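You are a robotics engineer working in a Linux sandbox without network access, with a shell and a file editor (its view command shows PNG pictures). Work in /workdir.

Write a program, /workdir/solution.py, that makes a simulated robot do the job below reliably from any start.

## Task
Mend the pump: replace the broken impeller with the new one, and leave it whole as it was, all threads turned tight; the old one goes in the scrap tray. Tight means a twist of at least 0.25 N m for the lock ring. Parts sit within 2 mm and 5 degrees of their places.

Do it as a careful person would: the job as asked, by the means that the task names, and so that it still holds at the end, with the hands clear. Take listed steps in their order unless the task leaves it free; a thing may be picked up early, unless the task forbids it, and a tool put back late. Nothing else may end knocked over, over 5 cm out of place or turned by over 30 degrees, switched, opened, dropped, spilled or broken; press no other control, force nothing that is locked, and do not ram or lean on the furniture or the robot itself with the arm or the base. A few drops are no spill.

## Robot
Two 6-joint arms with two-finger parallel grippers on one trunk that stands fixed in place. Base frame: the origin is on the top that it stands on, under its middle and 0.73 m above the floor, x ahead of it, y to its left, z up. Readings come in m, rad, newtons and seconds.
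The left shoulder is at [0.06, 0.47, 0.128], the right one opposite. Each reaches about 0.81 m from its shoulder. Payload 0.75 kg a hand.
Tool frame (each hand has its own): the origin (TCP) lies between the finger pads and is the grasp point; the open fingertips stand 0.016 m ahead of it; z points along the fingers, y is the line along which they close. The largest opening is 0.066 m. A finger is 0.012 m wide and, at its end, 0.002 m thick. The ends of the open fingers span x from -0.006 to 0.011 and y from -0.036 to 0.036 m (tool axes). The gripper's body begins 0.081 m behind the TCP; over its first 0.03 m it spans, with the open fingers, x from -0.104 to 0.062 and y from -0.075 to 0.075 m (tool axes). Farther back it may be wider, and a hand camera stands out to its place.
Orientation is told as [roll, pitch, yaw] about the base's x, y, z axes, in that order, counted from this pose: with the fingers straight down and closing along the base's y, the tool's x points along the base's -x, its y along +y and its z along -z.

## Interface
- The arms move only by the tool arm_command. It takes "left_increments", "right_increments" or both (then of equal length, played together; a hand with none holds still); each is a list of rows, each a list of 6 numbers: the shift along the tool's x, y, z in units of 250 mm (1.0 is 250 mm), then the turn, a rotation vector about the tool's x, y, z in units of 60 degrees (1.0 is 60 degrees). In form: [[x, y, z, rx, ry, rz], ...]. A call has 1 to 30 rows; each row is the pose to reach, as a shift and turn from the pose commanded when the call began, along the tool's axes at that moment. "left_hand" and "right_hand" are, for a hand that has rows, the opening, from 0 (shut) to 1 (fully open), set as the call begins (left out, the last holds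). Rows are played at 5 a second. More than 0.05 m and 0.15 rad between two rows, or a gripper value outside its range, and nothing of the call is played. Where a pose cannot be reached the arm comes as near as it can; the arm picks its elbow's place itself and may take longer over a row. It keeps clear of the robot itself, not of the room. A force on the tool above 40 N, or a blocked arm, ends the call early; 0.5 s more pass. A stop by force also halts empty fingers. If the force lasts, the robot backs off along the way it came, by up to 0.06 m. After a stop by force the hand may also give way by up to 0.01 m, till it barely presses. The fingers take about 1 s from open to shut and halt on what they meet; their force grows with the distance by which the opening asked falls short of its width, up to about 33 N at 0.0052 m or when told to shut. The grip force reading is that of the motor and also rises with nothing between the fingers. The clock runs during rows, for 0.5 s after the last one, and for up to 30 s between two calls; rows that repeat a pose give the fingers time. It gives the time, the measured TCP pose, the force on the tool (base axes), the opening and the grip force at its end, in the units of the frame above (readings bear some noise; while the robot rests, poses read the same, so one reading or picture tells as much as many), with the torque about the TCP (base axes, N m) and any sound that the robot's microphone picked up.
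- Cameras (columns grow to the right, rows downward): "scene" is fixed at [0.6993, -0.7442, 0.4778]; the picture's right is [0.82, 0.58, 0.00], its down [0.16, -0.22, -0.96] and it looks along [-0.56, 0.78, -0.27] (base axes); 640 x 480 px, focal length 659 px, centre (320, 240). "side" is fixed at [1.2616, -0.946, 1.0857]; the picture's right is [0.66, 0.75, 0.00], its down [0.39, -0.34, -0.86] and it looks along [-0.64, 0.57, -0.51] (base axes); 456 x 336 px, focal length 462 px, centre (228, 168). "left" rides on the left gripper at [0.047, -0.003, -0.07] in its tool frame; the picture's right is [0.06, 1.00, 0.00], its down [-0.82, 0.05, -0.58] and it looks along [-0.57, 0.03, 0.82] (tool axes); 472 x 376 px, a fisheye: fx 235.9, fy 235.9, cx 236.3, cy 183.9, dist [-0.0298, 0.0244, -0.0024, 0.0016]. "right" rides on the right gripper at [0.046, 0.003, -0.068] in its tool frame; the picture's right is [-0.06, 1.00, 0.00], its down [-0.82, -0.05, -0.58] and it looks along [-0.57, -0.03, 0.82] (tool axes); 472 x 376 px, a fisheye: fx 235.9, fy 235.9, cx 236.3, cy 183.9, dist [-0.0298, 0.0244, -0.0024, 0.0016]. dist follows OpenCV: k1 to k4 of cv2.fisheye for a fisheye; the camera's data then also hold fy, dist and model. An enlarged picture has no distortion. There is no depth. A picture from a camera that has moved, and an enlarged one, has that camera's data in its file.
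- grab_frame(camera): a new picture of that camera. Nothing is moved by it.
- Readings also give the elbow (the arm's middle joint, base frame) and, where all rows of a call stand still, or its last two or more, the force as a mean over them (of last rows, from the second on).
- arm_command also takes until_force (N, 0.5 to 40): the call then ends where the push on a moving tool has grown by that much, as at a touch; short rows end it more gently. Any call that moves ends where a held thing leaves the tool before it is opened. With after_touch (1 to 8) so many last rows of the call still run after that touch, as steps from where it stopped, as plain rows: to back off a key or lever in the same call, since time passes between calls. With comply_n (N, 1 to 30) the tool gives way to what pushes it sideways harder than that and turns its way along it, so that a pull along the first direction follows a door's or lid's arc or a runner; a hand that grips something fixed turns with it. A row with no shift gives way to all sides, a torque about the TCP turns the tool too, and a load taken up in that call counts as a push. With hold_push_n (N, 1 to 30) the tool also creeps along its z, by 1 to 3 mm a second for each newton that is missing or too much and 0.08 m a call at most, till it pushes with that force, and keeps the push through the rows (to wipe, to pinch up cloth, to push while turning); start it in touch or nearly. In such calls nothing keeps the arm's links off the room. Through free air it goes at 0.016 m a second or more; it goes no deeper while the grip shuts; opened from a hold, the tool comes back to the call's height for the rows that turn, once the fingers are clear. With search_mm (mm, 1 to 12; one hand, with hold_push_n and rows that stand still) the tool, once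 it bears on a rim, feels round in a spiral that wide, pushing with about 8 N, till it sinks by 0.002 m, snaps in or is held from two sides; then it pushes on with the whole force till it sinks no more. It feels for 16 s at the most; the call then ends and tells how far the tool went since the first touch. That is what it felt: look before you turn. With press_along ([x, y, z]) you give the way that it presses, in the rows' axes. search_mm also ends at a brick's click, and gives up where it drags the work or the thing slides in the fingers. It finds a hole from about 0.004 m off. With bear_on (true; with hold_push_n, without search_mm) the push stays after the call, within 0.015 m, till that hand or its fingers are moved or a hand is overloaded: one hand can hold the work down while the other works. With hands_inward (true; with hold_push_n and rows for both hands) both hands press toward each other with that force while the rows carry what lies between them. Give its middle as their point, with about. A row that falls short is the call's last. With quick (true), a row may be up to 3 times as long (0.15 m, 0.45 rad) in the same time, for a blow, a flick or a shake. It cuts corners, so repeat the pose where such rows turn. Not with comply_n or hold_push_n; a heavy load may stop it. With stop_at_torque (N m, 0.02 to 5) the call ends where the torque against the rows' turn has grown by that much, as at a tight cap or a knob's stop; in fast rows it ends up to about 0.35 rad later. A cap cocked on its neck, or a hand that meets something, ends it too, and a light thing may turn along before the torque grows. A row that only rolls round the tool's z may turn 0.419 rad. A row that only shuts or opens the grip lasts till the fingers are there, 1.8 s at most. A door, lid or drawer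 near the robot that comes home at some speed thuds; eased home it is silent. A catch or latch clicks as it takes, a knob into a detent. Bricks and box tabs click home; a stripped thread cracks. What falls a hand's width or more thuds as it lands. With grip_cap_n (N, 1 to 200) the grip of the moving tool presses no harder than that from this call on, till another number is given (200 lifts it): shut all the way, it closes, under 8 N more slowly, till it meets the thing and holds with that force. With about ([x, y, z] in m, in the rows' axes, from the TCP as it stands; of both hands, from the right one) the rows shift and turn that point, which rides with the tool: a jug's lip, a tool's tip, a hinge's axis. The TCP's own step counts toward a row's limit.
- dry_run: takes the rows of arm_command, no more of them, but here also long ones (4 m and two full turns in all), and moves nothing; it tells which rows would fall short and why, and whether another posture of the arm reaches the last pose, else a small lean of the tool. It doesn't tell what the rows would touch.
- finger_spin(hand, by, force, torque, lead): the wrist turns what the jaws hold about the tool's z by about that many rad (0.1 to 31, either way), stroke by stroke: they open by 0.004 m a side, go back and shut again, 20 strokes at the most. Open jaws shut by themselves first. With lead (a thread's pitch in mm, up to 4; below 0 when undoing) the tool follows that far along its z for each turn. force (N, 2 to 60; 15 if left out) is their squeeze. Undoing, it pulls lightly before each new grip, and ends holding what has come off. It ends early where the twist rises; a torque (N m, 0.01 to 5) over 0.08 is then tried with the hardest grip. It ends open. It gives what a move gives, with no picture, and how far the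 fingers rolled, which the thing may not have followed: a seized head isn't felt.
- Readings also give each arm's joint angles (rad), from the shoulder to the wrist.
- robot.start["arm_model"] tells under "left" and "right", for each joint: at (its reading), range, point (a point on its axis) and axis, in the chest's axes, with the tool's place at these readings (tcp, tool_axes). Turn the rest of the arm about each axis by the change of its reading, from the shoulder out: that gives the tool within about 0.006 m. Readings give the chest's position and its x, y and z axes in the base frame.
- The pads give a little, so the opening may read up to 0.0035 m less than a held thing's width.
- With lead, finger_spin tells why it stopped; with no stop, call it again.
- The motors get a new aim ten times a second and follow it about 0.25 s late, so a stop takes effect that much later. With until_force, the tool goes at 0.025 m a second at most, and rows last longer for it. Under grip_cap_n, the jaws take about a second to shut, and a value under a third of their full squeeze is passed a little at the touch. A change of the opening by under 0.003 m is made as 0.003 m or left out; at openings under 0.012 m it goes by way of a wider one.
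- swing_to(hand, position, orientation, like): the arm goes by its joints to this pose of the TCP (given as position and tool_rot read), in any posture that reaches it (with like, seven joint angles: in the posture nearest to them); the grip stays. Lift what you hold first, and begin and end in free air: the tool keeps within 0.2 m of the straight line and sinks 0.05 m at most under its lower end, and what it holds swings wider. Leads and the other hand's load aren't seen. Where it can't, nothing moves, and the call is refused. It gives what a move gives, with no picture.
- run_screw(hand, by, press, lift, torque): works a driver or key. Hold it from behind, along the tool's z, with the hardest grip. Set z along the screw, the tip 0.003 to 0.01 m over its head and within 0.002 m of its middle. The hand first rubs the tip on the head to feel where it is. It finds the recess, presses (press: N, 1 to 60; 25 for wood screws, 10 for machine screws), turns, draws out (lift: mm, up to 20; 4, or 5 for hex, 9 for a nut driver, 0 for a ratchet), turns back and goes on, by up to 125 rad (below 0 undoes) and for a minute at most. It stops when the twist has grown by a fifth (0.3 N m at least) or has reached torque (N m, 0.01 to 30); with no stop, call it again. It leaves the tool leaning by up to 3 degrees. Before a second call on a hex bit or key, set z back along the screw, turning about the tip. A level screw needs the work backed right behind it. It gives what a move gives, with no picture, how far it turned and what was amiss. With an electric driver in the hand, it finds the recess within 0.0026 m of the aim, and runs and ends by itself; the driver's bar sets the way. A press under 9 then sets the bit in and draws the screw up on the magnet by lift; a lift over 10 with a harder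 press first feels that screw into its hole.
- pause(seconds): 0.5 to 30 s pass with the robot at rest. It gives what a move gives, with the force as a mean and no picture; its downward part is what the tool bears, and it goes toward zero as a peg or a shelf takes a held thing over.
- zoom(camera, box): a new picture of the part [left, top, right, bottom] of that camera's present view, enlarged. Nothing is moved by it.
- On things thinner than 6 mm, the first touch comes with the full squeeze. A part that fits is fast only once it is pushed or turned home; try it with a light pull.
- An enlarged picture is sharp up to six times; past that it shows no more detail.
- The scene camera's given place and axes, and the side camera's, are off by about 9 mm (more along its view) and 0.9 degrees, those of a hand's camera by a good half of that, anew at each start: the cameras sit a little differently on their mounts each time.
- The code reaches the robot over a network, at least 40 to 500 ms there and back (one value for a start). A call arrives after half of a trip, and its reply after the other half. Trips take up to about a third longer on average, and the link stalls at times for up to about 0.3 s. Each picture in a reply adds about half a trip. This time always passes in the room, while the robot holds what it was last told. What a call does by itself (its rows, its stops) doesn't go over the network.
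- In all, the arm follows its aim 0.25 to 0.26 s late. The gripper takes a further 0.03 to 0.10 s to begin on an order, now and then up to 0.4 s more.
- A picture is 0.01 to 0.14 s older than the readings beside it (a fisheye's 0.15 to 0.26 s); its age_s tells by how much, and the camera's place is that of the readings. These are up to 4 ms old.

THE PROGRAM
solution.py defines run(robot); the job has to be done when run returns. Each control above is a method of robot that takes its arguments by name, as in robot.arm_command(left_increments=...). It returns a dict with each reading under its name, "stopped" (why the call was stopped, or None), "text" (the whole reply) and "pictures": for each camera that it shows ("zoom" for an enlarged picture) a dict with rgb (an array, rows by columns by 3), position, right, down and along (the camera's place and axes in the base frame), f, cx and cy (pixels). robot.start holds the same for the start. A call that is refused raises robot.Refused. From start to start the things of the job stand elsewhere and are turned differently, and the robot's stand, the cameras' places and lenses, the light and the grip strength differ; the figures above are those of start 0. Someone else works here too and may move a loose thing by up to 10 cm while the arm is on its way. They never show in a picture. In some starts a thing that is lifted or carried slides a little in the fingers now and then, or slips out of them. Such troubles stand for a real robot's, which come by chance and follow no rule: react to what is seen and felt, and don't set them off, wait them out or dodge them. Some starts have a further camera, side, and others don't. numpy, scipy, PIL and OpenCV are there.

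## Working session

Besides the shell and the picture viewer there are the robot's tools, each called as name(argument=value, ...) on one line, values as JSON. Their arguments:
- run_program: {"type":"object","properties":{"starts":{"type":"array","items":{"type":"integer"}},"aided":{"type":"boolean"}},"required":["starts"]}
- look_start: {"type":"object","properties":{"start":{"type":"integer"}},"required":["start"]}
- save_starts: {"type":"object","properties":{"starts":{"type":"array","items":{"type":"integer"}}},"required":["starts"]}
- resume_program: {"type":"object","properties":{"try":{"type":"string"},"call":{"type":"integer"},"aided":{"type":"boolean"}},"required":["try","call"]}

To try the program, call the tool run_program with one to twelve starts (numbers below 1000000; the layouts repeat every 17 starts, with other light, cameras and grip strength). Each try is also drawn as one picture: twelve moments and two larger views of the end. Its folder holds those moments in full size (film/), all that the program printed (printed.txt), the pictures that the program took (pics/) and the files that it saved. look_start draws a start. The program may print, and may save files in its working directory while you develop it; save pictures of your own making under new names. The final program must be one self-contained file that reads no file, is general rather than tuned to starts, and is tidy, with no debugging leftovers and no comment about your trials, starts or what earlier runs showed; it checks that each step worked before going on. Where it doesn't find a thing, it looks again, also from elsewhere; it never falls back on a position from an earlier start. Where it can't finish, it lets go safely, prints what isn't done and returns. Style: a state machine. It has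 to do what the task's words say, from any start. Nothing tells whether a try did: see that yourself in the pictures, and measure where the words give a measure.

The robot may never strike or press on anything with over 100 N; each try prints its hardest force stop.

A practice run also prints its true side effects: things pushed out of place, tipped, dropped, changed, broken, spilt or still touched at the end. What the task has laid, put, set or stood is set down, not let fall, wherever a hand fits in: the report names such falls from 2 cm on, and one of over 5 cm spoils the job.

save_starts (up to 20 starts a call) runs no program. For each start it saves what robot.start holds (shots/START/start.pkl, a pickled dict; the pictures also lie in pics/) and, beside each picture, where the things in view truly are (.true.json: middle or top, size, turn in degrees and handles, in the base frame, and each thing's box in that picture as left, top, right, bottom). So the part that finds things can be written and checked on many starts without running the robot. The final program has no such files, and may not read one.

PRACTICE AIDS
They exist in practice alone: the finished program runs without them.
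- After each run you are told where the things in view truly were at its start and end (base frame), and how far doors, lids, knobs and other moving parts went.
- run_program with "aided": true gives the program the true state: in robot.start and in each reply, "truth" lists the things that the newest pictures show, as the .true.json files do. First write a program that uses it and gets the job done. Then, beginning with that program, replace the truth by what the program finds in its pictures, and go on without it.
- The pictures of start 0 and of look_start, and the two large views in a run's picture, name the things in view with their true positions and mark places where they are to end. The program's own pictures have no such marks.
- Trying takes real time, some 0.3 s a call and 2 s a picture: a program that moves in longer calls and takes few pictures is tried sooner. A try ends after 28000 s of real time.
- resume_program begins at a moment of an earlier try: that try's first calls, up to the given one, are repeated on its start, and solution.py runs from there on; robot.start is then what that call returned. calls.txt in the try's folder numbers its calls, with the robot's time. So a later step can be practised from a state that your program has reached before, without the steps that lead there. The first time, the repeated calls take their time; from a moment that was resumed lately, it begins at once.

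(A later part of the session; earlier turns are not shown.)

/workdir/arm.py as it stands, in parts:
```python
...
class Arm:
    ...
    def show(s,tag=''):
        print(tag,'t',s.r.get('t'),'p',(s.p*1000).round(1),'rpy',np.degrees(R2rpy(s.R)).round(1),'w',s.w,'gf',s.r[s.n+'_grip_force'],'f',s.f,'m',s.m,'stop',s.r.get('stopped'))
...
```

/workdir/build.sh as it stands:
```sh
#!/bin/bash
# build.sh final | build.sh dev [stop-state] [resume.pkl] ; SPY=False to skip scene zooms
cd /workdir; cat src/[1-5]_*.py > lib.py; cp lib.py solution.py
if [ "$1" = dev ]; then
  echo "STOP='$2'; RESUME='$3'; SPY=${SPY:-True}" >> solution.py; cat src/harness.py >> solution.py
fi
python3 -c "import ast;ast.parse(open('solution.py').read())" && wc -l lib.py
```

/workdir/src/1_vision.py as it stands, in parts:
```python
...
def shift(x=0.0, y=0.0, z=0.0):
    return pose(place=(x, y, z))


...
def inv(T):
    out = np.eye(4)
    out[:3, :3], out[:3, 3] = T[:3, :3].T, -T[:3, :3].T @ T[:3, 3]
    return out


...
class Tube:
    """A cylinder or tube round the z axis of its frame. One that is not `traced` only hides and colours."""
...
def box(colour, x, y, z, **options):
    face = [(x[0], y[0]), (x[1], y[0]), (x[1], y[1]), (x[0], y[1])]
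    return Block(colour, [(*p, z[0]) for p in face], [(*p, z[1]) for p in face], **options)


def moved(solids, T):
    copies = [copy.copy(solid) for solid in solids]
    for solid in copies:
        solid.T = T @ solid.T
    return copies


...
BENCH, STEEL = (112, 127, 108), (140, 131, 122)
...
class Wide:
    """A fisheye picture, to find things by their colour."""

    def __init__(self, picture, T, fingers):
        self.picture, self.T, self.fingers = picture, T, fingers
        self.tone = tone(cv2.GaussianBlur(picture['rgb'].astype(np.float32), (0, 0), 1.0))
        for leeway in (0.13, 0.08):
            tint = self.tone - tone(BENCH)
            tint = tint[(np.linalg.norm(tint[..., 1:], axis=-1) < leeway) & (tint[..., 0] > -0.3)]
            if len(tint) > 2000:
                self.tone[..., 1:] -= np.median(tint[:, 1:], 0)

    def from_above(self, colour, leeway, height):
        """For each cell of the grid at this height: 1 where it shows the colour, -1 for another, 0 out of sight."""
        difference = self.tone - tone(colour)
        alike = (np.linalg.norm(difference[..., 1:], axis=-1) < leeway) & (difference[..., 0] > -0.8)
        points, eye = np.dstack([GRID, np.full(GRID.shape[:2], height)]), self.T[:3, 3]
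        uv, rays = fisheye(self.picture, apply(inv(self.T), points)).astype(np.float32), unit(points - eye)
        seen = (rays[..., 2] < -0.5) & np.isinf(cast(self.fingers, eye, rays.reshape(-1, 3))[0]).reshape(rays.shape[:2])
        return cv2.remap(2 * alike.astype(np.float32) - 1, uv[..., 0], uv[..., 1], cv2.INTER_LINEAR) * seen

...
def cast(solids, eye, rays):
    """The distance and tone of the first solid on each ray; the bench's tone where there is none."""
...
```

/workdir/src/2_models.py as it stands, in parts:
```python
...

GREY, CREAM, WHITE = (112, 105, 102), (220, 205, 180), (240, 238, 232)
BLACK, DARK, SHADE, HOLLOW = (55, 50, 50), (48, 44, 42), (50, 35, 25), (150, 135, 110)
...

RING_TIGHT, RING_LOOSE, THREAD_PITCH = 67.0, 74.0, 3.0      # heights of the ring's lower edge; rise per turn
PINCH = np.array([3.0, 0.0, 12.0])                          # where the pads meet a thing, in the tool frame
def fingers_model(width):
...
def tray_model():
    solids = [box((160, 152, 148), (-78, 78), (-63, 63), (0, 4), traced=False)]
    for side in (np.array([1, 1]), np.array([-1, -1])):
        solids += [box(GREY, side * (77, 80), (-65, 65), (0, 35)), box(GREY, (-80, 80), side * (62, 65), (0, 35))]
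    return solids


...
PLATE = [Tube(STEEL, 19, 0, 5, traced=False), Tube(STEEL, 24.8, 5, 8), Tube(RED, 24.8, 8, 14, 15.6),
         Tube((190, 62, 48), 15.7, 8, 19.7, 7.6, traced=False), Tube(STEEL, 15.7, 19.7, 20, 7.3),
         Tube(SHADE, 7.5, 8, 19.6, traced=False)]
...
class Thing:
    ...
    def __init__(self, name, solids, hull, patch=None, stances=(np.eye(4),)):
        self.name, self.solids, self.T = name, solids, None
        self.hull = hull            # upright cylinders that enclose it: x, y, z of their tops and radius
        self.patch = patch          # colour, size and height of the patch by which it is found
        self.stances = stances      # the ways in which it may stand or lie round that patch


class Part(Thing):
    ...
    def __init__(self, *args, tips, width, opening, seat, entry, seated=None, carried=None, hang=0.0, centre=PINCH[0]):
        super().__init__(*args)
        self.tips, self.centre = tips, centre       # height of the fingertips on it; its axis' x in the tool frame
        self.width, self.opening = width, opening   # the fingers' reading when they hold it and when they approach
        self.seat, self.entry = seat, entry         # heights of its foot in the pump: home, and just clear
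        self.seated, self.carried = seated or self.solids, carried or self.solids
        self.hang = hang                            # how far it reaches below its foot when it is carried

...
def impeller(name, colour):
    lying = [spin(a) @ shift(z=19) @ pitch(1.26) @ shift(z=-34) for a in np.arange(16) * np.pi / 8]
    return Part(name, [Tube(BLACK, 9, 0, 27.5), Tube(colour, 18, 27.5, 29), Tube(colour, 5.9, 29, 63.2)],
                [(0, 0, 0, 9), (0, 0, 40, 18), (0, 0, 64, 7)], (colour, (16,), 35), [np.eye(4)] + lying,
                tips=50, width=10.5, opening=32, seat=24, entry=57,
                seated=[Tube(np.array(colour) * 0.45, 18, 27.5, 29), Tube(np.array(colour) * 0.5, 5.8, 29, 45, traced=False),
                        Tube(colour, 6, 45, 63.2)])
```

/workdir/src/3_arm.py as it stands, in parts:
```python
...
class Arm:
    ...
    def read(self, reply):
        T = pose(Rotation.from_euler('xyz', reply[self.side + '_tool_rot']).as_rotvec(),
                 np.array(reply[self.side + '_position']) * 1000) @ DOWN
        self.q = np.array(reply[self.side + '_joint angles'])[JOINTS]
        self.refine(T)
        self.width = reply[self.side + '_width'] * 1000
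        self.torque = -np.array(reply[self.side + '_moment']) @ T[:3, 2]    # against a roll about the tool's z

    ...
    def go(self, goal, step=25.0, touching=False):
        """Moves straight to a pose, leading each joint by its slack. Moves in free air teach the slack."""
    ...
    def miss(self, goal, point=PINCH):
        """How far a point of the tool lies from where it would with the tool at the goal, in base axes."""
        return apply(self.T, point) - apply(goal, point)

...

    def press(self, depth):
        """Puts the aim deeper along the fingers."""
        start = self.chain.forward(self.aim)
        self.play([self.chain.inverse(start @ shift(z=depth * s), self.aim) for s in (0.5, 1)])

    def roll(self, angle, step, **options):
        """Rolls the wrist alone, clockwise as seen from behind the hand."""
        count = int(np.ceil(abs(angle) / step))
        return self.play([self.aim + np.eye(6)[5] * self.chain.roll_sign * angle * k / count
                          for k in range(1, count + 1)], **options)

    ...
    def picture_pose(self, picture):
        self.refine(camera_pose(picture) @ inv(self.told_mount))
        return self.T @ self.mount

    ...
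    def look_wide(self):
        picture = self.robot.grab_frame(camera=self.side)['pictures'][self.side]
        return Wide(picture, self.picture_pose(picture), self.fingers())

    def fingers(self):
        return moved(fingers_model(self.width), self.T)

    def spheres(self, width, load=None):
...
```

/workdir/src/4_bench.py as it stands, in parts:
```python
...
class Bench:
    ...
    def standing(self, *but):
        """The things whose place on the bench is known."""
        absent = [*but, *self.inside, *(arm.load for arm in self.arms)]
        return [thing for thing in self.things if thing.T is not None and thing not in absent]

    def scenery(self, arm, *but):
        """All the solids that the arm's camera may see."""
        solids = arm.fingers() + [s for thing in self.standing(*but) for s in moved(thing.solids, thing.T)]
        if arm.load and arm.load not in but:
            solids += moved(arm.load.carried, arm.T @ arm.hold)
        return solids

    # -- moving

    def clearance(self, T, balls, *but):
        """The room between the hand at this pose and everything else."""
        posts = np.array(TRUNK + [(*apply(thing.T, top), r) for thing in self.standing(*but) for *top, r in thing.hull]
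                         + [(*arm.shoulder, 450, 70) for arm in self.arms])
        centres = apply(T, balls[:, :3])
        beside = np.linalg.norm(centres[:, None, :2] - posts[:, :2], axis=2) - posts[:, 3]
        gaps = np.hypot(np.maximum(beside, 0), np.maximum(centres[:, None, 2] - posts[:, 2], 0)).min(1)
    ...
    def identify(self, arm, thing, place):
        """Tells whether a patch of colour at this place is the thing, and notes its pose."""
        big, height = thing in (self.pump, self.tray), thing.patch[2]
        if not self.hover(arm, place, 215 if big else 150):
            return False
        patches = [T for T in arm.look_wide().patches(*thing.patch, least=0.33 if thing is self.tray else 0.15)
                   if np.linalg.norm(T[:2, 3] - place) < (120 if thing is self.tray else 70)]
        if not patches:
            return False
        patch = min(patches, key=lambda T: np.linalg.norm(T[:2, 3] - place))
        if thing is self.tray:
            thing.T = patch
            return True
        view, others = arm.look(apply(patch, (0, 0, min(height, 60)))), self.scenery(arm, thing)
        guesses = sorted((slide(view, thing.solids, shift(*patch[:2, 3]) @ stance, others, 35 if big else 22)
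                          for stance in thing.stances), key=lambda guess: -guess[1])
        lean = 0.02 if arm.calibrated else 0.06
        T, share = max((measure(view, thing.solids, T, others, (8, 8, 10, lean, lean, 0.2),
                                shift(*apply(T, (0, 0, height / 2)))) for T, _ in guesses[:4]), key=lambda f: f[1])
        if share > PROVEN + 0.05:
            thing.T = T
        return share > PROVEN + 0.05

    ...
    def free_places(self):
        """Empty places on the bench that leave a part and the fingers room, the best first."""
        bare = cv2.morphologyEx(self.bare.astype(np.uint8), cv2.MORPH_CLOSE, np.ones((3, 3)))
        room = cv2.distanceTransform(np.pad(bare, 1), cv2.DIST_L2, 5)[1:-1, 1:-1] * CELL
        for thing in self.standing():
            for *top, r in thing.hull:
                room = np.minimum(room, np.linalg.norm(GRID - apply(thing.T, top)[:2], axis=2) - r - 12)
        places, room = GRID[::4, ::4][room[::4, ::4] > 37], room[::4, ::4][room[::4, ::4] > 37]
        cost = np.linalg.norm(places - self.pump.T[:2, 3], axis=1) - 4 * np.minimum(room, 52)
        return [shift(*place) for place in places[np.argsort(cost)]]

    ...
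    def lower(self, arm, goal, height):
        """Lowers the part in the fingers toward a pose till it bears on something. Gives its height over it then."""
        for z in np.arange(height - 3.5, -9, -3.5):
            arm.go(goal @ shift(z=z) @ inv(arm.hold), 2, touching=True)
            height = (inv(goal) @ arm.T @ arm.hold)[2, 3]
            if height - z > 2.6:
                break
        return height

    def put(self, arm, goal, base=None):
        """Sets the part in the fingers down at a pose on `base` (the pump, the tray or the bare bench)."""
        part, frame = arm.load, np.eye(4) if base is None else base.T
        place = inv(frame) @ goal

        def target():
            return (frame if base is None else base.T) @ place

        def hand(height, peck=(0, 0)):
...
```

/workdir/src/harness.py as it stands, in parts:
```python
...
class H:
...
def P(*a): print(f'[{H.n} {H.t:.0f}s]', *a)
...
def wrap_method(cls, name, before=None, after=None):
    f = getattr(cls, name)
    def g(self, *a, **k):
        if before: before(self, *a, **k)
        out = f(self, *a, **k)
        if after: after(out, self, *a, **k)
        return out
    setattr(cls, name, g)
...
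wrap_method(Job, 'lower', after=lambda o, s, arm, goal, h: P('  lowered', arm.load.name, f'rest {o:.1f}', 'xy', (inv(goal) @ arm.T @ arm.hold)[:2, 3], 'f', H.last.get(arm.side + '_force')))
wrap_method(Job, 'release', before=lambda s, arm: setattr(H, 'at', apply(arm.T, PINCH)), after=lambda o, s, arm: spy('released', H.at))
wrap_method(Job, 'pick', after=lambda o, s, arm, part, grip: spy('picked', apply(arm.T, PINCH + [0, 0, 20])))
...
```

run_program(starts=[0,15], aided=true)

```text
start 0: the program ran to its end; ended at 502 s after 299 calls; force stops 0; side effects: none; picture: runs/027_start0/film.png
truly, at the start (base frame, m): new impeller middle [0.167, -0.095, 0.041], turned 113.0 degrees; pump cover middle [0.185, 0.05, 0.105], turned 90.0 degrees; slip ring middle [0.185, 0.05, 0.09], turned 90.0 degrees; lock ring middle [0.185, 0.05, 0.082], turned 90.0 degrees; inlet strainer middle [0.185, 0.05, 0.133], turned 90.0 degrees; scrap tray top [0.151, 0.262, 0.004], turned 66.0 degrees; scrap tray middle [0.151, 0.262, 0.018], turned 66.0 degrees; pump body middle [0.185, 0.05, 0.038], turned 90.0 degrees; pump parts board middle [0.13, -0.212, 0.019], turned 95.0 degrees
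truly, at the end (base frame, m): new impeller middle [0.167, -0.095, 0.041], turned 113.0 degrees; wear plate middle [0.095, -0.041, 0.01], turned 90.0 degrees; sealing ring middle [0.096, -0.041, 0.011], turned 90.0 degrees; pump cover middle [0.075, 0.1, 0.021], turned 90.0 degrees; lock ring middle [0.075, 0.099, 0.015], turned -94.0 degrees; inlet strainer middle [0.075, 0.1, 0.049], turned 90.0 degrees; broken impeller middle [0.224, 0.167, 0.032], turned 100.0 degrees; scrap tray top [0.151, 0.262, 0.004], turned 66.0 degrees; pump body middle [0.185, 0.05, 0.038], turned 90.0 degrees; scrap tray middle [0.151, 0.262, 0.018], turned 66.0 degrees; pump parts board middle [0.13, -0.212, 0.019], turned 95.0 degrees; pump leaflet middle [-0.182, 0.064, 0.133], turned 97.0 degrees
old impeller 0.88 d [-1.1  1.  -1.  -0.1 -0.2  0. ] [220.6 162.7  -1. ] t0.2 y6
[264 443s] ===== scrap_old cpu 36
[266 446s]   patches (140, 131, 122) [(146, 258, 68)]
[268 449s]   patches (140, 131, 122) [(146, 260, 68)]
[268 449s]   plan old impeller ('left', np.float64(59.1), '[221.5 160.   65. ] t179.8 y-69', '[147.1 257.2  70. ] t180.0 y-69')
[271 454s]   see old impeller 0.95 d [-0.   0.5  1.  -0.  -0.   0. ] [220.6 163.2   0. ] t0.2 y6
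[273 456s]   see old impeller 0.95 d [-0.  -0.2 -0.9 -0.1 -0.1 -0. ] [220.6 163.   -0.9] t0.4 y6
[274 459s]   settled [-0.1 -0.1  0.2]
[276 461s]   see old impeller 0.81 d [ 0.4 -0.4  0.  -0.1  0.  -0. ] [221.  162.5  -0.9] t0.4 y6
[277 463s]   settled [-0.3 -0.   0.2]
[279 466s]   closed old impeller w 10.5 hold [ 0.4 -0.   0.1]
[281 468s]   see_load old impeller 0.72 d [ 0.5  0.  -0.3  0.1 -0.9  0. ] [220.9 162.7  16.7] t0.8 y6
[282 468s]    TRUTH picked body [185.  50.] 90.0 | new impel [ -18 -145   41] t0 | pump cove [-110   50   21] t0 | lock ring [-110   49   15] t0 | inlet str [-110   50   49] t0 | broken im [ 41 118  50] t1 | pump leaf [-367   14  133] t0
[285 475s]   patches (140, 131, 122) []
scrap_old: the scrap tray is not where it was
Traceback (most recent call last):
  File "solution.py", line 1104, in carry
    self.put(arm, goal, base)
    ~~~~~~~~^^^^^^^^^^^^^^^^^
  File "solution.py", line 1057, in put
    self.check_tray(arm)
    ~~~~~~~~~~~~~~~^^^^^
  File "solution.py", line 921, in check_tray
    raise Trouble('the scrap tray is not where it was')
<run_path>.Trouble: the scrap tray is not where it was
[286 475s]    TRUTH trouble body [185.  50.] 90.0 | new impel [ -18 -145   41] t0 | wear plat [-90 -91  10] t0 | sealing r [-89 -91  11] t0 | pump cove [-110   50   21] t0 | lock ring [-110   49   15] t0 | inlet str [-110   50   49] t0 | broken im [-46 236 183] t0 | pump leaf [-367   14  133] t0
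[288 481s]   see_load old impeller 0.78 d [ 0.2  0.  -0.4 -0.1 -0.2  0. ] [221.9 164.8  20. ] t0.2 y7
[292 490s]   lowered old impeller rest -0.2 xy [-1.1 -1.3] f [0.2, -0.5, 17.5]
[296 496s]    TRUTH released body [185.  50.] 90.0 | new impel [ -18 -145   41] t0 | pump cove [-110   50   21] t0 | lock ring [-110   49   15] t0 | inlet str [-110   50   49] t0 | broken im [ 39 117  32] t0 | pump leaf [-367   14  133] t0
[297 496s]   see old impeller 0.91 d [-0.7  0.6 -0.9 -0.1 -0.2  0. ] [218.6 163.1  -0.9] t0.2 y7
Not done: the pump is open and the old impeller is not in the scrap tray.
[299 502s] end cpu 40

start 15: the program ran to its end; ended at 616 s after 329 calls; force stops 0; side effects: none; picture: runs/027_start15/film.png
truly, at the start (base frame, m): new impeller middle [0.042, -0.093, 0.041], turned 92.0 degrees; pump cover middle [0.135, 0.05, 0.105], turned 90.0 degrees; lock ring middle [0.135, 0.05, 0.082], turned 90.0 degrees; inlet strainer middle [0.135, 0.05, 0.133], turned 90.0 degrees; scrap tray top [0.024, 0.259, 0.004], turned 105.0 degrees
truly, at the end (base frame, m): new impeller middle [0.133, 0.051, 0.056], turned 89.0 degrees; wear plate middle [0.167, 0.175, 0.01], turned 90.0 degrees; sealing ring middle [0.167, 0.175, 0.011], turned 90.0 degrees; pump cover middle [0.025, 0.099, 0.021], turned 91.0 degrees; slip ring middle [0.025, 0.099, 0.007], turned 91.0 degrees; lock ring middle [0.025, 0.098, 0.015], turned -95.0 degrees; inlet strainer middle [0.025, 0.099, 0.049], turned 91.0 degrees; broken impeller middle [0.022, 0.261, 0.036], turned -88.0 degrees; scrap tray top [0.024, 0.259, 0.004], turned 105.0 degrees; pump body middle [0.134, 0.051, 0.038], turned 91.0 degrees; scrap tray middle [0.024, 0.259, 0.018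], turned 105.0 degrees; pump parts board middle [0.014, -0.213, 0.019], turned 92.0 degrees; pump leaflet middle [-0.249, 0.034, 0.133], turned 90.0 degrees
1]
[274 512s]   see_load new impeller 0.73 d [-0.3 -0.3 -0.7  0.6 -0.5  0. ] [ 34.3 -93.3  26.8] t1.0 y-0
[275 512s]    TRUTH picked body [134.  51.] 91.0 | new impel [ -92 -143   60] t1 | wear plat [ 33 124  10] t0 | sealing r [ 33 124  11] t0 | pump cove [-109   48   21] t0 | lock ring [-109   47   15] t0 | inlet str [-109   48   49] t0 | broken im [-112  210   36] t0 | pump leaf [-383  -17  133] t0 | brush hol [-399 -401    9] t0
[280 525s]   see_load new impeller 0.77 d [ 0.  -0.1 -0.1  0.1 -0.2  0. ] [128.4  47.2  64. ] t0.6 y-0
[280 525s]   see_pump pump 0.68 d [-0.1 -0.1  0.2  0.3 -0.1  0.2] [127.4  49.2   0.2] t0.3 y0
[282 528s]   see_load new impeller 0.73 d [ 0.  -0.1 -0.1 -0.1  0.1 -0. ] [127.5  49.1  56.7] t0.1 y-0
[282 528s]   see_pump pump 0.65 d [-0.   0.1  0.2  0.4 -0.1 -0.1] [127.4  49.3   0.2] t0.4 y0
[287 537s]   settled [ 0.4 -0.1 -0. ]
[292 548s]   lowered new impeller rest 19.2 xy [1. 1.] f [2.3, 10.7, 0.7]
[294 550s]   see_load new impeller 0.77 d [ 0.1  0.   0.  -0.1 -0.9 -0. ] [127.1  50.1  51.2] t1.5 y0
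[294 550s]   see_pump pump 0.64 d [ 0.   0.   0.8  0.3 -0.1 -0. ] [127.5  49.3   0.8] t0.3 y0
[296 554s]   settled [0.6 0.4 1.3]
[300 563s]   lowered new impeller rest 15.6 xy [0.9 1.7] f [2.0, 11.4, 1.1]
[302 566s]   see_load new impeller 0.73 d [ 0.   0.  -0.1 -0.1  0.  -0. ] [128.7  49.9  49.3] t0.7 y-0
[302 566s]   see_pump pump 0.60 d [-0.1 -0.2  0.3  0.3 -0.1  0. ] [127.4  49.1   0.3] t0.3 y0
[305 572s]   settled [-0.  -0.4 -1.5]
[309 581s]   lowered new impeller rest 11.0 xy [-0.   1.6] f [1.3, 10.3, 0.6]
[311 584s]   see_load new impeller 0.67 d [ 0.  -0.  -0.1 -0.  -0.2 -0. ] [127.7  49.9  45.9] t1.0 y0
[311 584s]   see_pump pump 0.66 d [-0.   0.1  0.3  0.3 -0.1 -0.1] [127.3  49.3   0.3] t0.4 y0
[317 594s]   settled [ 1.  -0.8  0.4]
[323 608s]   lowered new impeller rest 0.1 xy [1.3 1.1] f [2.8, -3.3, 11.1]
[327 613s]    TRUTH released body [134.  51.] 91.0 | new impel [-1  0 56] t0 | wear plat [ 33 124  10] t0 | sealing r [ 33 124  11] t0 | pump cove [-109   48   21] t0 | lock ring [-109   47   15] t0 | inlet str [-109   48   49] t0 | broken im [-112  210   36] t0 | pump leaf [-383  -17  133] t0
[329 616s]   see_pump pump 0.71 d [-0.2  0.3  0.1  0.1 -0.1 -0.1] [127.1  49.2   0.1] t0.1 y0
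[329 616s]   inspect new impeller 0.70 d [-0.6  0.   0.1  0.6  0.2 -0. ] [126.3  49.7  24.2] t0.7 y0
[329 616s]   inspected new impeller (array([-0.6,  0. ,  0.1]), np.float64(0.7))
[329 616s] ===== fit_plate cpu 44
[329 616s] end cpu 44
```

```bash
cd /workdir && cat > show.sh <<'EOF'
#!/bin/bash
# show.sh rundir fromcall tocall : compact log
awk -v a=$2 -v b=$3 '{ if (match($0,/^\[[0-9]+/)) n=substr($0,2,RLENGTH-1)+0; if (n>=a && n<=b) print }' runs/$1/printed.txt | grep -v '^  File\|^    \|^Traceback\|^<run_path' | sed 's/| pump leaf[^|]*//; s/| brush[^|]*//; s/np.float64//g; s/  */ /g' | cut -c1-${4:-200}
EOF
chmod +x show.sh; ./show.sh 027_start0 115 235
```

```text
[117 193s] ring_comes_off pump 0.80 d [-0.3 0.3 0.8 -0.3 -0.3 0.2] [178.6 46.8 0.8] t0.4 y-1
[117 193s] ring_comes_off pump 0.55 d [-0.2 -0.2 -6.1 1.2 0.7 0.3] [177.6 48. 6.3] t1.4 y-0
[117 193s] comes off True
[118 193s] TRUTH off body [185. 50.] 90.0 | new impel [ -18 -145 41] t0 | wear plat [ 0 0 80] t0 | sealing r [ 0 0 81] t0 | pump cove [ 0 0 105] t0 | lock ring [ 0 -1 103] t0 | inlet str [ 0 0 133] t0
[121 201s] see_load lock ring 0.72 d [ 0.7 0.5 -0.5 1.1 -0.8 -0. ] [178.3 45.4 131.8] t1.3 y71
[124 208s] see_load lock ring 0.64 d [ 0.2 0.1 -0.2 -0.2 0.5 -0. ] [ 69.3 100.2 33.7] t0.6 y72
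[132 226s] lowered lock ring rest 0.7 xy [-2.6 -1.9] f [0.7, -0.5, 15.2]
[136 233s] TRUTH released body [185. 50.] 90.0 | new impel [ -18 -145 41] t0 | wear plat [ 0 0 80] t0 | sealing r [ 0 0 81] t0 | pump cove [-110 50 21] t0 | lock ring [-110 49 15] t0 | inlet str [-110
[137 233s] see cover 0.58 d [-1. 0.8 0.5 0. 0.1 0. ] [68. 97.7 0.5] t0.1 y71
[137 233s] ===== remove_plate cpu 23
[137 233s] plan wear plate ('left', (59.4), '[178.8 44.4 102.2] t179.6 y-76', '[178.8 44.4 102.2] t179.6 y-76')
[140 238s] see_pump pump 0.76 d [-0.1 -0.7 0.5 0.1 -0.1 -0.2] [178.2 46.7 0.5] t0.1 y-1
[142 240s] see_pump pump 0.74 d [ 0.2 0.1 0.6 0.1 -0.1 0. ] [178.5 46.7 0.6] t0.1 y-1
[143 242s] settled [ 0.2 0.3 -0.2]
[145 244s] see_pump pump 0.72 d [-0.1 -0.1 0.7 0.1 -0.1 0. ] [178.3 46.6 0.7] t0.1 y-1
[147 247s] closed wear plate w 30.3 hold [-0.1 -0. -0.4]
[149 250s] see_load wear plate 0.72 d [ 0.4 0.3 -0.4 -0.5 0.8 0. ] [178.8 47.2 96. ] t1.2 y-0
[150 250s] TRUTH picked body [185. 50.] 90.0 | new impel [ -18 -145 41] t0 | wear plat [ 0 0 105] t0 | sealing r [ 1 1 106] t0 | pump cove [-110 50 21] t0 | lock ring [-110 49 15] t0 | inlet str [-110
[154 259s] see_load wear plate 0.77 d [-0.2 0.1 -0. -0.4 -0.2 0. ] [ 83.2 -44.2 22.2] t0.6 y-0
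[158 268s] lowered wear plate rest 1.2 xy [ 0.7 -1.4] f [0.6, -3.4, 14.5]
[162 273s] TRUTH released body [185. 50.] 90.0 | new impel [ -18 -145 41] t0 | wear plat [-90 -91 10] t0 | sealing r [-89 -91 11] t0 | pump cove [-110 50 21] t0 | lock ring [-110 49 15] t0 | inlet str
[163 273s] see wear plate 0.89 d [ 3.3 0.9 0.4 0.1 -0.1 0. ] [ 88. -44.5 0.4] t0.2 y-0
[163 273s] ===== scrap_old cpu 25
[163 273s] plan old impeller ('left', (59.0), '[178.9 43.6 90.7] t179.9 y-76', '[146.7 255.1 70. ] t180.0 y-76')
[167 280s] see_pump pump 0.72 d [-0.2 0. 0.5 -0. -0. -0. ] [178. 46.5 0.5] t0.0 y-1
[169 282s] see_pump pump 0.69 d [ 0.4 0. 0.5 -0. -0.1 -0. ] [178.4 46.5 0.5] t0.1 y-1
[170 284s] settled [ 0.9 -0.2 -0.9]
[172 286s] see_pump pump 0.66 d [ 0.1 0.1 0.6 0. -0.1 0.1] [178.5 46.7 0.6] t0.1 y-1
[174 289s] closed old impeller w 10.5 hold [-1.1 -0. -1.1]
[176 293s] see_load old impeller 0.65 d [ 0.4 0. 0.5 -0.6 -1.8 -0. ] [178.6 44.8 62.8] t2.1 y-1
[177 293s] TRUTH picked body [185. 50.] 90.0 | new impel [ -18 -145 41] t0 | pump cove [-110 50 21] t0 | lock ring [-110 49 15] t0 | inlet str [-110 50 49] t0 | broken im [ 0 0 95] t0 
[180 301s] patches (140, 131, 122) []
scrap_old: the scrap tray is not where it was
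[181 301s] TRUTH trouble body [185. 50.] 90.0 | new impel [ -18 -145 41] t0 | wear plat [-90 -91 10] t0 | sealing r [-89 -91 11] t0 | pump cove [-110 50 21] t0 | lock ring [-110 49 15] t0 | inlet str 
[183 306s] see_load old impeller 0.77 d [ 0.9 -0.1 1.5 0.3 -0.9 0. ] [219.9 164.1 17.8] t1.0 y7
[187 315s] lowered old impeller rest 2.0 xy [ 1.6 -3.8] f [1.9, -2.1, 19.1]
[191 321s] TRUTH released body [185. 50.] 90.0 | new impel [ -18 -145 41] t0 | pump cove [-110 50 21] t0 | lock ring [-110 49 15] t0 | inlet str [-110 50 49] t0 | broken im [ 41 117 32] t0 
[192 321s] see old impeller 0.92 d [-1.6 3. -0.1 -0.1 -0. -0. ] [220.4 163.2 -0.1] t0.1 y6
[194 327s] ===== scrap_old cpu 28
[196 329s] patches (140, 131, 122) [(146, 258, 68)]
[198 332s] patches (140, 131, 122) [(146, 258, 68)]
[198 332s] plan old impeller ('left', (59.1), '[221.5 160.5 65.9] t179.9 y-69', '[147.1 255.2 70. ] t180.0 y-69')
[201 338s] see old impeller 0.88 d [ 0.1 0.2 1.9 -0. -0. -0. ] [220.6 163.4 1.8] t0.1 y6
[203 340s] see old impeller 0.96 d [-0.2 0.1 -1.6 -0.2 -0.2 0. ] [220.4 163.4 0.2] t0.3 y6
[204 343s] settled [-0.2 -0.8 -0.2]
[206 345s] see old impeller 0.82 d [ 0.4 -0.5 -0.6 -0.2 -0.2 0. ] [220.9 162.8 -0.4] t0.6 y6
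[207 347s] settled [-0.4 0.3 -0.2]
[209 349s] closed old impeller w 10.5 hold [ 0. 0. -0.5]
[211 352s] see_load old impeller 0.76 d [ 0.5 0. -0.2 0.1 -0.9 0. ] [220.2 163.1 18. ] t1.0 y6
[212 352s] TRUTH picked body [185. 50.] 90.0 | new impel [ -18 -145 41] t0 | pump cove [-110 50 21] t0 | lock ring [-110 49 15] t0 | inlet str [-110 50 49] t0 | broken im [ 40 118 50] t1 
[215 359s] patches (140, 131, 122) []
scrap_old: the scrap tray is not where it was
[216 359s] TRUTH trouble body [185. 50.] 90.0 | new impel [ -18 -145 41] t0 | wear plat [-90 -91 10] t0 | sealing r [-89 -91 11] t0 | pump cove [-110 50 21] t0 | lock ring [-110 49 15] t0 | inlet str 
[218 364s] see_load old impeller 0.79 d [ 0.3 0.1 -0.5 -0. -0.4 0. ] [220.4 165.3 19.9] t0.2 y7
[222 374s] lowered old impeller rest 0.3 xy [ 2. -1.1] f [-0.2, 0.8, 18.9]
[226 379s] TRUTH released body [185. 50.] 90.0 | new impel [ -18 -145 41] t0 | pump cove [-110 50 21] t0 | lock ring [-110 49 15] t0 | inlet str [-110 50 49] t0 | broken im [ 41 118 32] t0 
[227 379s] see old impeller 0.93 d [-1. 0.6 -0.3 -0. -0.1 0. ] [221.2 163.8 -0.3] t0.1 y7
[229 385s] ===== scrap_old cpu 31
[231 387s] patches (140, 131, 122) [(146, 258, 68)]
[233 390s] patches (140, 131, 122) [(146, 258, 68)]
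[233 390s] plan old impeller ('left', (59.2), '[222.1 161. 65.7] t179.9 y-68', '[147.1 255.2 70. ] t180.0 y-68')
```

```bash
cd /workdir && ./show.sh 027_start15 115 275 170; cat runs/027_start*/colours.txt | python3 -c "
import sys,collections,numpy as np
d=collections.defaultdict(list)
for l in sys.stdin:
    n,c,v=l.strip().split('|'); d[n,c].append(eval(v))
for k,v in sorted(d.items()): print(k,len(v),np.median(v,0))"
```

```text
[117 210s] see_load lock ring 0.65 d [ 0.6 0.6 -0.5 0.9 -0.2 -0. ] [127.4 47.8 132.3] t0.9 y72
[121 220s] see_load lock ring 0.61 d [ 0.5 0.1 0. -0.1 1.2 -0. ] [ 19.6 101.5 32.9] t1.7 y72
[129 239s] lowered lock ring rest 0.2 xy [-2. -0.7] f [0.9, -0.1, 19.9]
[133 246s] TRUTH released body [134. 51.] 91.0 | new impel [ -92 -144 41] t0 | wear plat [ 0 0 80] t0 | sealing r [ 0 0 81] t0 | pump cove [-109 48 21] t0 | lock ring [-1
[134 246s] see cover 0.65 d [-1.5 0.9 0.5 0. 0.1 -0. ] [18.5 98.6 0.5] t0.1 y72
[134 246s] ===== remove_plate cpu 19
[134 246s] plan wear plate ('left', (58.6), '[128. 47. 101.8] t179.5 y-75', '[128. 47. 101.8] t179.5 y-75')
[137 252s] see_pump pump 0.71 d [ 0.2 -0.6 0.8 0.1 -0. 0. ] [127.6 49.2 0.8] t0.2 y0
[139 255s] see_pump pump 0.73 d [ 0.3 -0.2 0.5 0.2 -0. 0. ] [127.9 49.1 0.5] t0.2 y0
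[140 257s] settled [ 0.3 0.4 -0.8]
[142 259s] see_pump pump 0.72 d [-0.2 -0.1 0.7 0.2 -0. 0. ] [127.7 48.9 0.7] t0.2 y0
[143 262s] settled [-0.4 -0.3 -0.7]
[145 264s] closed wear plate w 30.0 hold [-0.6 0. -0.3]
[147 268s] see_load wear plate 0.67 d [ 0.6 0.1 -0.5 -0.5 1. 0. ] [127.3 49.6 98.8] t1.8 y0
[148 268s] TRUTH picked body [134. 51.] 91.0 | new impel [ -92 -144 41] t0 | wear plat [ 0 0 108] t0 | sealing r [ 0 0 109] t0 | pump cove [-109 48 21] t0 | lock ring [-1
[152 277s] see_load wear plate 0.73 d [ 0.1 0. -0.3 -0.1 -0.1 0. ] [157.3 171.8 21.8] t0.4 y0
[156 287s] lowered wear plate rest 1.3 xy [ 1.4 -0.5] f [-1.5, 3.1, 19.1]
[160 294s] TRUTH released body [134. 51.] 91.0 | new impel [ -92 -144 41] t0 | wear plat [ 33 124 10] t0 | sealing r [ 33 124 11] t0 | pump cove [-109 48 21] t0 | lock ri
[161 294s] see wear plate 0.91 d [ 4.9 1.2 0.4 0.2 -0.2 -0. ] [162.3 172.8 0.4] t0.3 y0
[161 294s] ===== scrap_old cpu 22
[161 294s] plan old impeller ('left', (58.3), '[127.6 45.6 90.7] t179.8 y-90', '[ 18. 255. 70.] t180.0 y-90')
[165 301s] see_pump pump 0.67 d [ 0. 0.3 0.5 0.2 0. -0. ] [127.6 49.3 0.5] t0.2 y0
[167 304s] see_pump pump 0.66 d [ 0.1 -0.3 0.3 0.2 -0. 0. ] [127.8 49. 0.3] t0.2 y0
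[168 307s] settled [-0.1 0.4 -0.4]
[170 309s] see_pump pump 0.58 d [ 0.2 0.1 0.5 0.1 -0.1 -0. ] [128. 49.1 0.5] t0.2 y0
[172 313s] closed old impeller w 10.4 hold [-0. 0. -1.4]
[174 317s] see_load old impeller 0.62 d [ 0.4 -0. -0.1 -0.1 -1.6 -0. ] [126.4 48.2 60.3] t0.7 y0
[175 317s] TRUTH picked body [134. 51.] 91.0 | new impel [ -92 -144 41] t0 | wear plat [ 33 124 10] t0 | sealing r [ 33 124 11] t0 | pump cove [-109 48 21] t0 | lock ring
[178 326s] patches (140, 131, 122) []
scrap_old: the scrap tray is not where it was
[179 326s] TRUTH trouble body [134. 51.] 91.0 | new impel [ -92 -144 41] t0 | wear plat [ 33 124 10] t0 | sealing r [ 33 124 11] t0 | pump cove [-109 48 21] t0 | lock rin
[181 332s] see_load old impeller 0.81 d [ 0.1 -0. -0.3 0.2 -0.6 0. ] [141.1 257.5 21.1] t0.7 y-11
[185 341s] lowered old impeller rest 0.9 xy [ 2.2 -2.1] f [-1.5, 0.5, 24.1]
[189 347s] TRUTH released body [134. 51.] 91.0 | new impel [ -92 -144 41] t0 | wear plat [ 33 124 10] t0 | sealing r [ 33 124 11] t0 | pump cove [-109 48 21] t0 | lock ri
[190 347s] see old impeller 0.90 d [-0.6 1.5 0.3 -0.1 0.1 -0. ] [140.9 259.2 0.3] t0.2 y-11
[192 354s] ===== scrap_old cpu 25
[194 356s] patches (140, 131, 122) [(22, 242, 15), (124, 58, 75)]
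[196 360s] patches (140, 131, 122) [(18, 258, 105)]
[196 360s] plan old impeller ('left', (57.5), '[141.9 256.5 66.3] t179.8 y-71', '[ 19. 255.2 70. ] t180.0 y-71')
[199 366s] see old impeller 0.01 d [-0.1 -0.1 0. 0. -0. -0. ] [140.8 259. 0.3] t0.2 y-11
[200 366s] see old impeller 0.01 d [ 1.5 -0.6 0. 0. 0. -0. ] [142.4 258.5 0.4] t0.2 y-11
scrap_old: the old impeller is not where it was
[201 366s] TRUTH trouble body [134. 51.] 91.0 | new impel [ -92 -144 41] t0 | wear plat [ 33 124 10] t0 | sealing r [ 33 124 11] t0 | pump cove [-109 48 21] t0 | lock rin
[203 373s] ===== scrap_old cpu 28
[205 376s] see_pump pump 0.59 d [-0.5 -0. 0.5 0.2 -0. 0. ] [127.4 49.1 0.5] t0.2 y0
[205 376s] inspect old impeller 0.09 d [-0.2 0.1 -0.1 0. -0.1 -0. ] [127.2 49.2 24.4] t0.2 y0
[205 376s] inspected old impeller None
[207 381s] patches (170, 110, 65) [(152, 0, 0), (104, -2, 0)]
[209 384s] patches (170, 110, 65) [(154, -6, 0), (196, 302, 0)]
[211 388s] patches (170, 110, 65) [(194, 302, 0)]
[212 388s] identify old impeller 0.77 d [ 2.1 -3.4 -2.5 -0.1 0. -5.3] [230.2 325.4 7.3] t72.1 y-140
[212 388s] identify old impeller 0.80 d [-4.2 6.4 -4.8 -0. 0.1 17. ] [230.4 325.3 6.9] t72.1 y-141
[212 388s] identify old impeller 0.26 d [ 2.5 -1.9 1.9 -0. -0. 11.1] [194.1 286. 11.7] t72.2 y56
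[212 388s] identify old impeller 0.28 d [ 0.4 -0.6 -4.2 -0. -0. 1.5] [200.6 260.9 7.9] t72.2 y91
[212 388s] plan old impeller ('left', (45.5), '[188.7 291. 35.6] t154.1 y39', '[ 12.6 248.7 64.2] t133.9 y-120')
[215 397s] see old impeller 0.89 d [ 0.1 2. 0.5 -1.2 1.5 0.2] [230.2 327.2 6.6] t70.2 y-140
[217 400s] see old impeller 0.89 d [-0.3 -0.5 1.1 -0.4 0.4 -0.1] [229.9 326.6 7.4] t69.6 y-140
[218 402s] settled [ 1. 0.1 -0.7]
[220 405s] see old impeller 0.89 d [-0.2 -0.1 0.3 -0. -0.2 -0.2] [229.8 326.5 7.7] t69.7 y-141
[222 408s] settled [ 0. -0.7 0.3]
[224 411s] closed old impeller w 10.4 hold [-0.4 0. 0.4]
[226 414s] see_load old impeller 0.66 d [ 0.2 0. 0.2 -0.1 -0.2 -0. ] [228.1 327.7 29.5] t69.6 y-141
[227 414s] TRUTH picked body [134. 51.] 91.0 | new impel [ -92 -144 41] t0 | wear plat [ 33 124 10] t0 | sealing r [ 33 124 11] t0 | pump cove [-109 48 21] t0 | lock ring
[229 422s] patches (140, 131, 122) [(18, 262, 105)]
[231 426s] see_load old impeller 0.77 d [-0.1 0. 0.3 0.2 -0.5 0. ] [ 17.6 260.1 48.5] t0.7 y60
[235 437s] lowered old impeller rest 0.8 xy [-0.3 -0.4] f [-2.0, -5.0, 18.2]
[239 443s] TRUTH released body [134. 51.] 91.0 | new impel [ -92 -144 41] t0 | wear plat [ 33 124 10] t0 | sealing r [ 33 124 11] t0 | pump cove [-109 48 21] t0 | lock ri
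[240 443s] see old impeller 0.97 d [-0.5 -1.3 0.3 0. -0. 0. ] [ 17.8 260.4 5.1] t0.2 y60
[240 443s] ===== fit_new cpu 33
[243 455s] see_pump pump 0.78 d [-2.3 4.7 2.2 1.4 2.9 -0.3] [121.4 55.7 2.8] t3.3 y-0
[245 458s] see_pump pump 0.78 d [ 0.8 -1. -1.3 0.2 -0. 0.4] [122.2 54.9 1.5] t3.3 y0
[247 464s] see_pump pump 0.70 d [ 1.3 -0.1 0.4 -0.3 -0. -0.4] [123.5 54.4 1.9] t3.2 y-0
[251 474s] see_pump pump 0.77 d [-1.2 -0.1 0.3 0.6 0.1 -0. ] [122.1 55. 2.2] t3.6 y-0
[253 477s] see_pump pump 0.73 d [ 1.5 0.9 1.3 -0.8 -0.3 -0.4] [124. 55. 3.5] t2.9 y-1
[255 480s] see_pump pump 0.82 d [-0.3 1.9 3.6 1.1 0.6 0.7] [122.8 58.2 7.1] t4.0 y0
[257 484s] see_pump pump 0.77 d [ 3.9 -0.6 -2.4 -0.3 -0.9 -1.1] [127.9 57.3 4.7] t3.1 y-1
[257 484s] calibrated right [-0. -0.3 1. -3.1 0.4 0.4] err 0.58 [138.9 44.9 0. ] t0.0 y-0 mount [ 0.3 1.1 -2.3]
[259 488s] patches (95, 150, 225) [(32, -90, 0)]
[261 492s] patches (95, 150, 225) [(36, -92, 0)]
[262 492s] identify new impeller 0.93 d [-0.4 -1.2 5.3 0.1 0.2 -0. ] [ 35.5 -93.1 5.3] t0.2 y-0
[262 492s] identify new impeller 0.29 d [-0.3 1.1 -2.6 -0. 0.1 0.5] [ 13.5 -82.4 9.9] t72.3 y1
[262 492s] identify new impeller 0.28 d [-0.3 0.6 -6.1 -0. 0. -8.3] [ 60. -122.3 1.4] t72.2 y127
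[262 492s] identify new impeller 0.29 d [ 0.8 1.2 -4.1 0. 0. 2.5] [ 59.5 -124.2 5.2] t72.2 y115
[262 492s] plan new impeller ('right', (55.3), '[ 36.5 -90.3 71.3] t179.8 y75', '[128.2 51.8 90. ] t180.0 y75')
[265 498s] see new impeller 0.93 d [-1. -0.9 3.5 -0. 0. 0. ] [ 34.5 -94.1 8.8] t0.2 y-0
[267 501s] see new impeller 0.90 d [ 0. 0.4 -0.6 0.1 -0.3 -0. ] [ 34.6 -93.6 8.2] t0.2 y-0
[268 503s] settled [ 0.4 -1. -0.7]
[270 506s] see new impeller 0.89 d [ 0.1 0. -0.5 0.2 -0.2 -0. ] [ 34.8 -93.5 7.8] t0.4 y-0
[272 509s] closed new impeller w 10.4 hold [0.2 0. 0.1]
[274 512s] see_load new impeller 0.73 d [-0.3 -0.3 -0.7 0.6 -0.5 0. ] [ 34.3 -93.3 26.8] t1.0 y-0
[275 512s] TRUTH picked body [134. 51.] 91.0 | new impel [ -92 -143 60] t1 | wear plat [ 33 124 10] t0 | sealing r [ 33 124 11] t0 | pump cove [-109 48 21] t0 | lock ring
('cover', '(55, 50, 50)') 2 [37.5 37.5 31. ]
('cover', '(88, 143, 92)') 2 [ 89.  136.   94.5]
('lock ring', '(55, 50, 50)') 4 [39. 37. 32.]
('lock ring', '(88, 143, 92)') 4 [62. 99. 63.]
('new impeller', '(43, 68, 101)') 1 [38. 51. 77.]
('new impeller', '(48, 75, 112)') 1 [30. 47. 73.]
('new impeller', '(95, 150, 225)') 11 [ 49.  76. 116.]
('old impeller', '(170, 110, 65)') 32 [85.5 61.5 41. ]
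('old impeller', '(55, 50, 50)') 2 [63. 57. 55.]
('pump', '(112, 105, 102)') 62 [81.  75.5 68. ]
('pump', '(140, 131, 122)') 58 [121.5 112.5 101.5]
('pump', '(150, 135, 110)') 49 [71. 64. 52.]
('pump', '(165, 75, 35)') 59 [145.  82.  45.]
('pump', '(170, 110, 65)') 7 [104.  73.  45.]
('pump', '(190, 62, 48)') 6 [67.  28.5 21. ]
('pump', '(205, 60, 45)') 6 [131.5  43.   31.5]
('pump', '(220, 205, 180)') 62 [151.  134.  110.5]
('pump', '(235, 195, 70)') 42 [206.5 159.5  66.5]
('pump', '(240, 238, 232)') 59 [224. 212. 187.]
('pump', '(43, 68, 101)') 1 [37. 51. 77.]
('pump', '(48, 75, 112)') 1 [30. 47. 77.]
('pump', '(50, 35, 25)') 11 [55. 48. 35.]
('pump', '(55, 50, 50)') 33 [44. 41. 35.]
('pump', '(85, 55, 32)') 7 [32. 21. 12.]
('pump', '(88, 143, 92)') 33 [ 63. 114.  65.]
('pump', '(95, 150, 225)') 1 [ 55.  88. 129.]
('wear plate', '(140, 131, 122)') 6 [98. 85. 72.]
('wear plate', '(190, 62, 48)') 6 [83.5 33.  24.5]
('wear plate', '(205, 60, 45)') 6 [129.   44.5  31.5]
('wear plate', '(50, 35, 25)') 6 [58.  59.5 47. ]
```

```bash
cd /workdir && python3 - <<'EOF'
s=open('src/2_models.py').read()
a=s.index("GREY, CREAM, WHITE"); b=s.index("RING_TIGHT, RING_LOOSE")
s=s[:a]+'''GREY, CREAM, WHITE, HOLLOW = (100, 93, 84), (205, 184, 152), (240, 230, 205), (105, 94, 77)
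BLACK, DARK, SHADE = (50, 47, 41), (40, 36, 31), (50, 42, 30)
COPPER, YELLOW, BROWN = (165, 90, 48), (230, 180, 75), (125, 87, 54)
RED, GREEN, BLUE = (160, 52, 38), (85, 140, 89), (66, 105, 156)

'''+s[b:]
s=s.replace("Tube((190, 62, 48), 15.7","Tube((110, 42, 31), 15.7").replace("box((160, 152, 148), (-78, 78)","box(STEEL, (-78, 78)")
s=s.replace("np.array(colour) * 0.45, 18","np.array(colour) * 0.5, 18").replace("np.array(colour) * 0.5, 5.8","np.array(colour) * 0.5, 5.8")
open('src/2_models.py','w').write(s)

s=open('src/1_vision.py').read()
s=s.replace("""    def __init__(self, picture, T, fingers):
        self.picture, self.T, self.fingers = picture, T, fingers""","""    def __init__(self, picture, T, hand):
        self.picture, self.T, self.hand = picture, T, hand""").replace("cast(self.fingers, eye","cast(self.hand, eye")
open('src/1_vision.py','w').write(s)

s=open('src/3_arm.py').read()
s=s.replace("return Wide(picture, self.picture_pose(picture), self.fingers())","return Wide(picture, self.picture_pose(picture), self.solids())")
s=s.replace('''    def fingers(self):
        return moved(fingers_model(self.width), self.T)
''','''    def solids(self, loaded=True):
        """The fingers and what they hold."""
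        load = moved(self.load.carried, self.hold) if loaded and self.load else []
        return moved(fingers_model(self.width) + load, self.T)
''')
a=s.index("    def press(self, depth):"); b=s.index("    def roll(self")
s=s[:a]+s[b:]
open('src/3_arm.py','w').write(s)

s=open('src/4_bench.py').read()
a=s.index("        solids = arm.fingers() + [s for"); b=s.index("    # -- moving")
s=s[:a]+"        return arm.solids(arm.load not in but) + [s for thing in self.standing(*but) for s in moved(thing.solids, thing.T)]\n\n"+s[b:]
s=s.replace("least=0.33 if thing is self.tray else 0.15)","least=0.33 if thing is self.tray and not arm.load else 0.15)")
a=s.index("        for z in np.arange(height - 3.5, -9, -3.5):"); b=s.index("    def put(self")
s=s[:a]+'''        z = height
        while height > 0.4 and z > -9:
            z, before = max(z - 4.5, min(z - 2.5, -1)), height
            arm.go(goal @ shift(z=z) @ inv(arm.hold), 2.3, touching=True)
            height = (inv(goal) @ arm.T @ arm.hold)[2, 3]
            if before - height < 1.0 and height - z > 4:
                break
        return height

'''+s[b:]
s=s.replace("- 4 * np.minimum(room, 52)","- 6 * np.minimum(room, 58)")
open('src/4_bench.py','w').write(s)
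s=open('src/harness.py').read()
s=s.replace("wrap_method(Job, 'release'","""def gone(o, s, goal, step=25, touching=False):
    if touching and sys._getframe(2).f_code.co_name == 'lower': P('    step miss', s.miss(goal), 'lead', (s.aim - s.q) * 1000, 'f', H.last.get(s.side + '_force'))
wrap_method(Arm, 'go', after=gone)
wrap_method(Job, 'release'""")
open('src/harness.py','w').write(s)
EOF
./build.sh dev
```

```text
1437 lib.py
```

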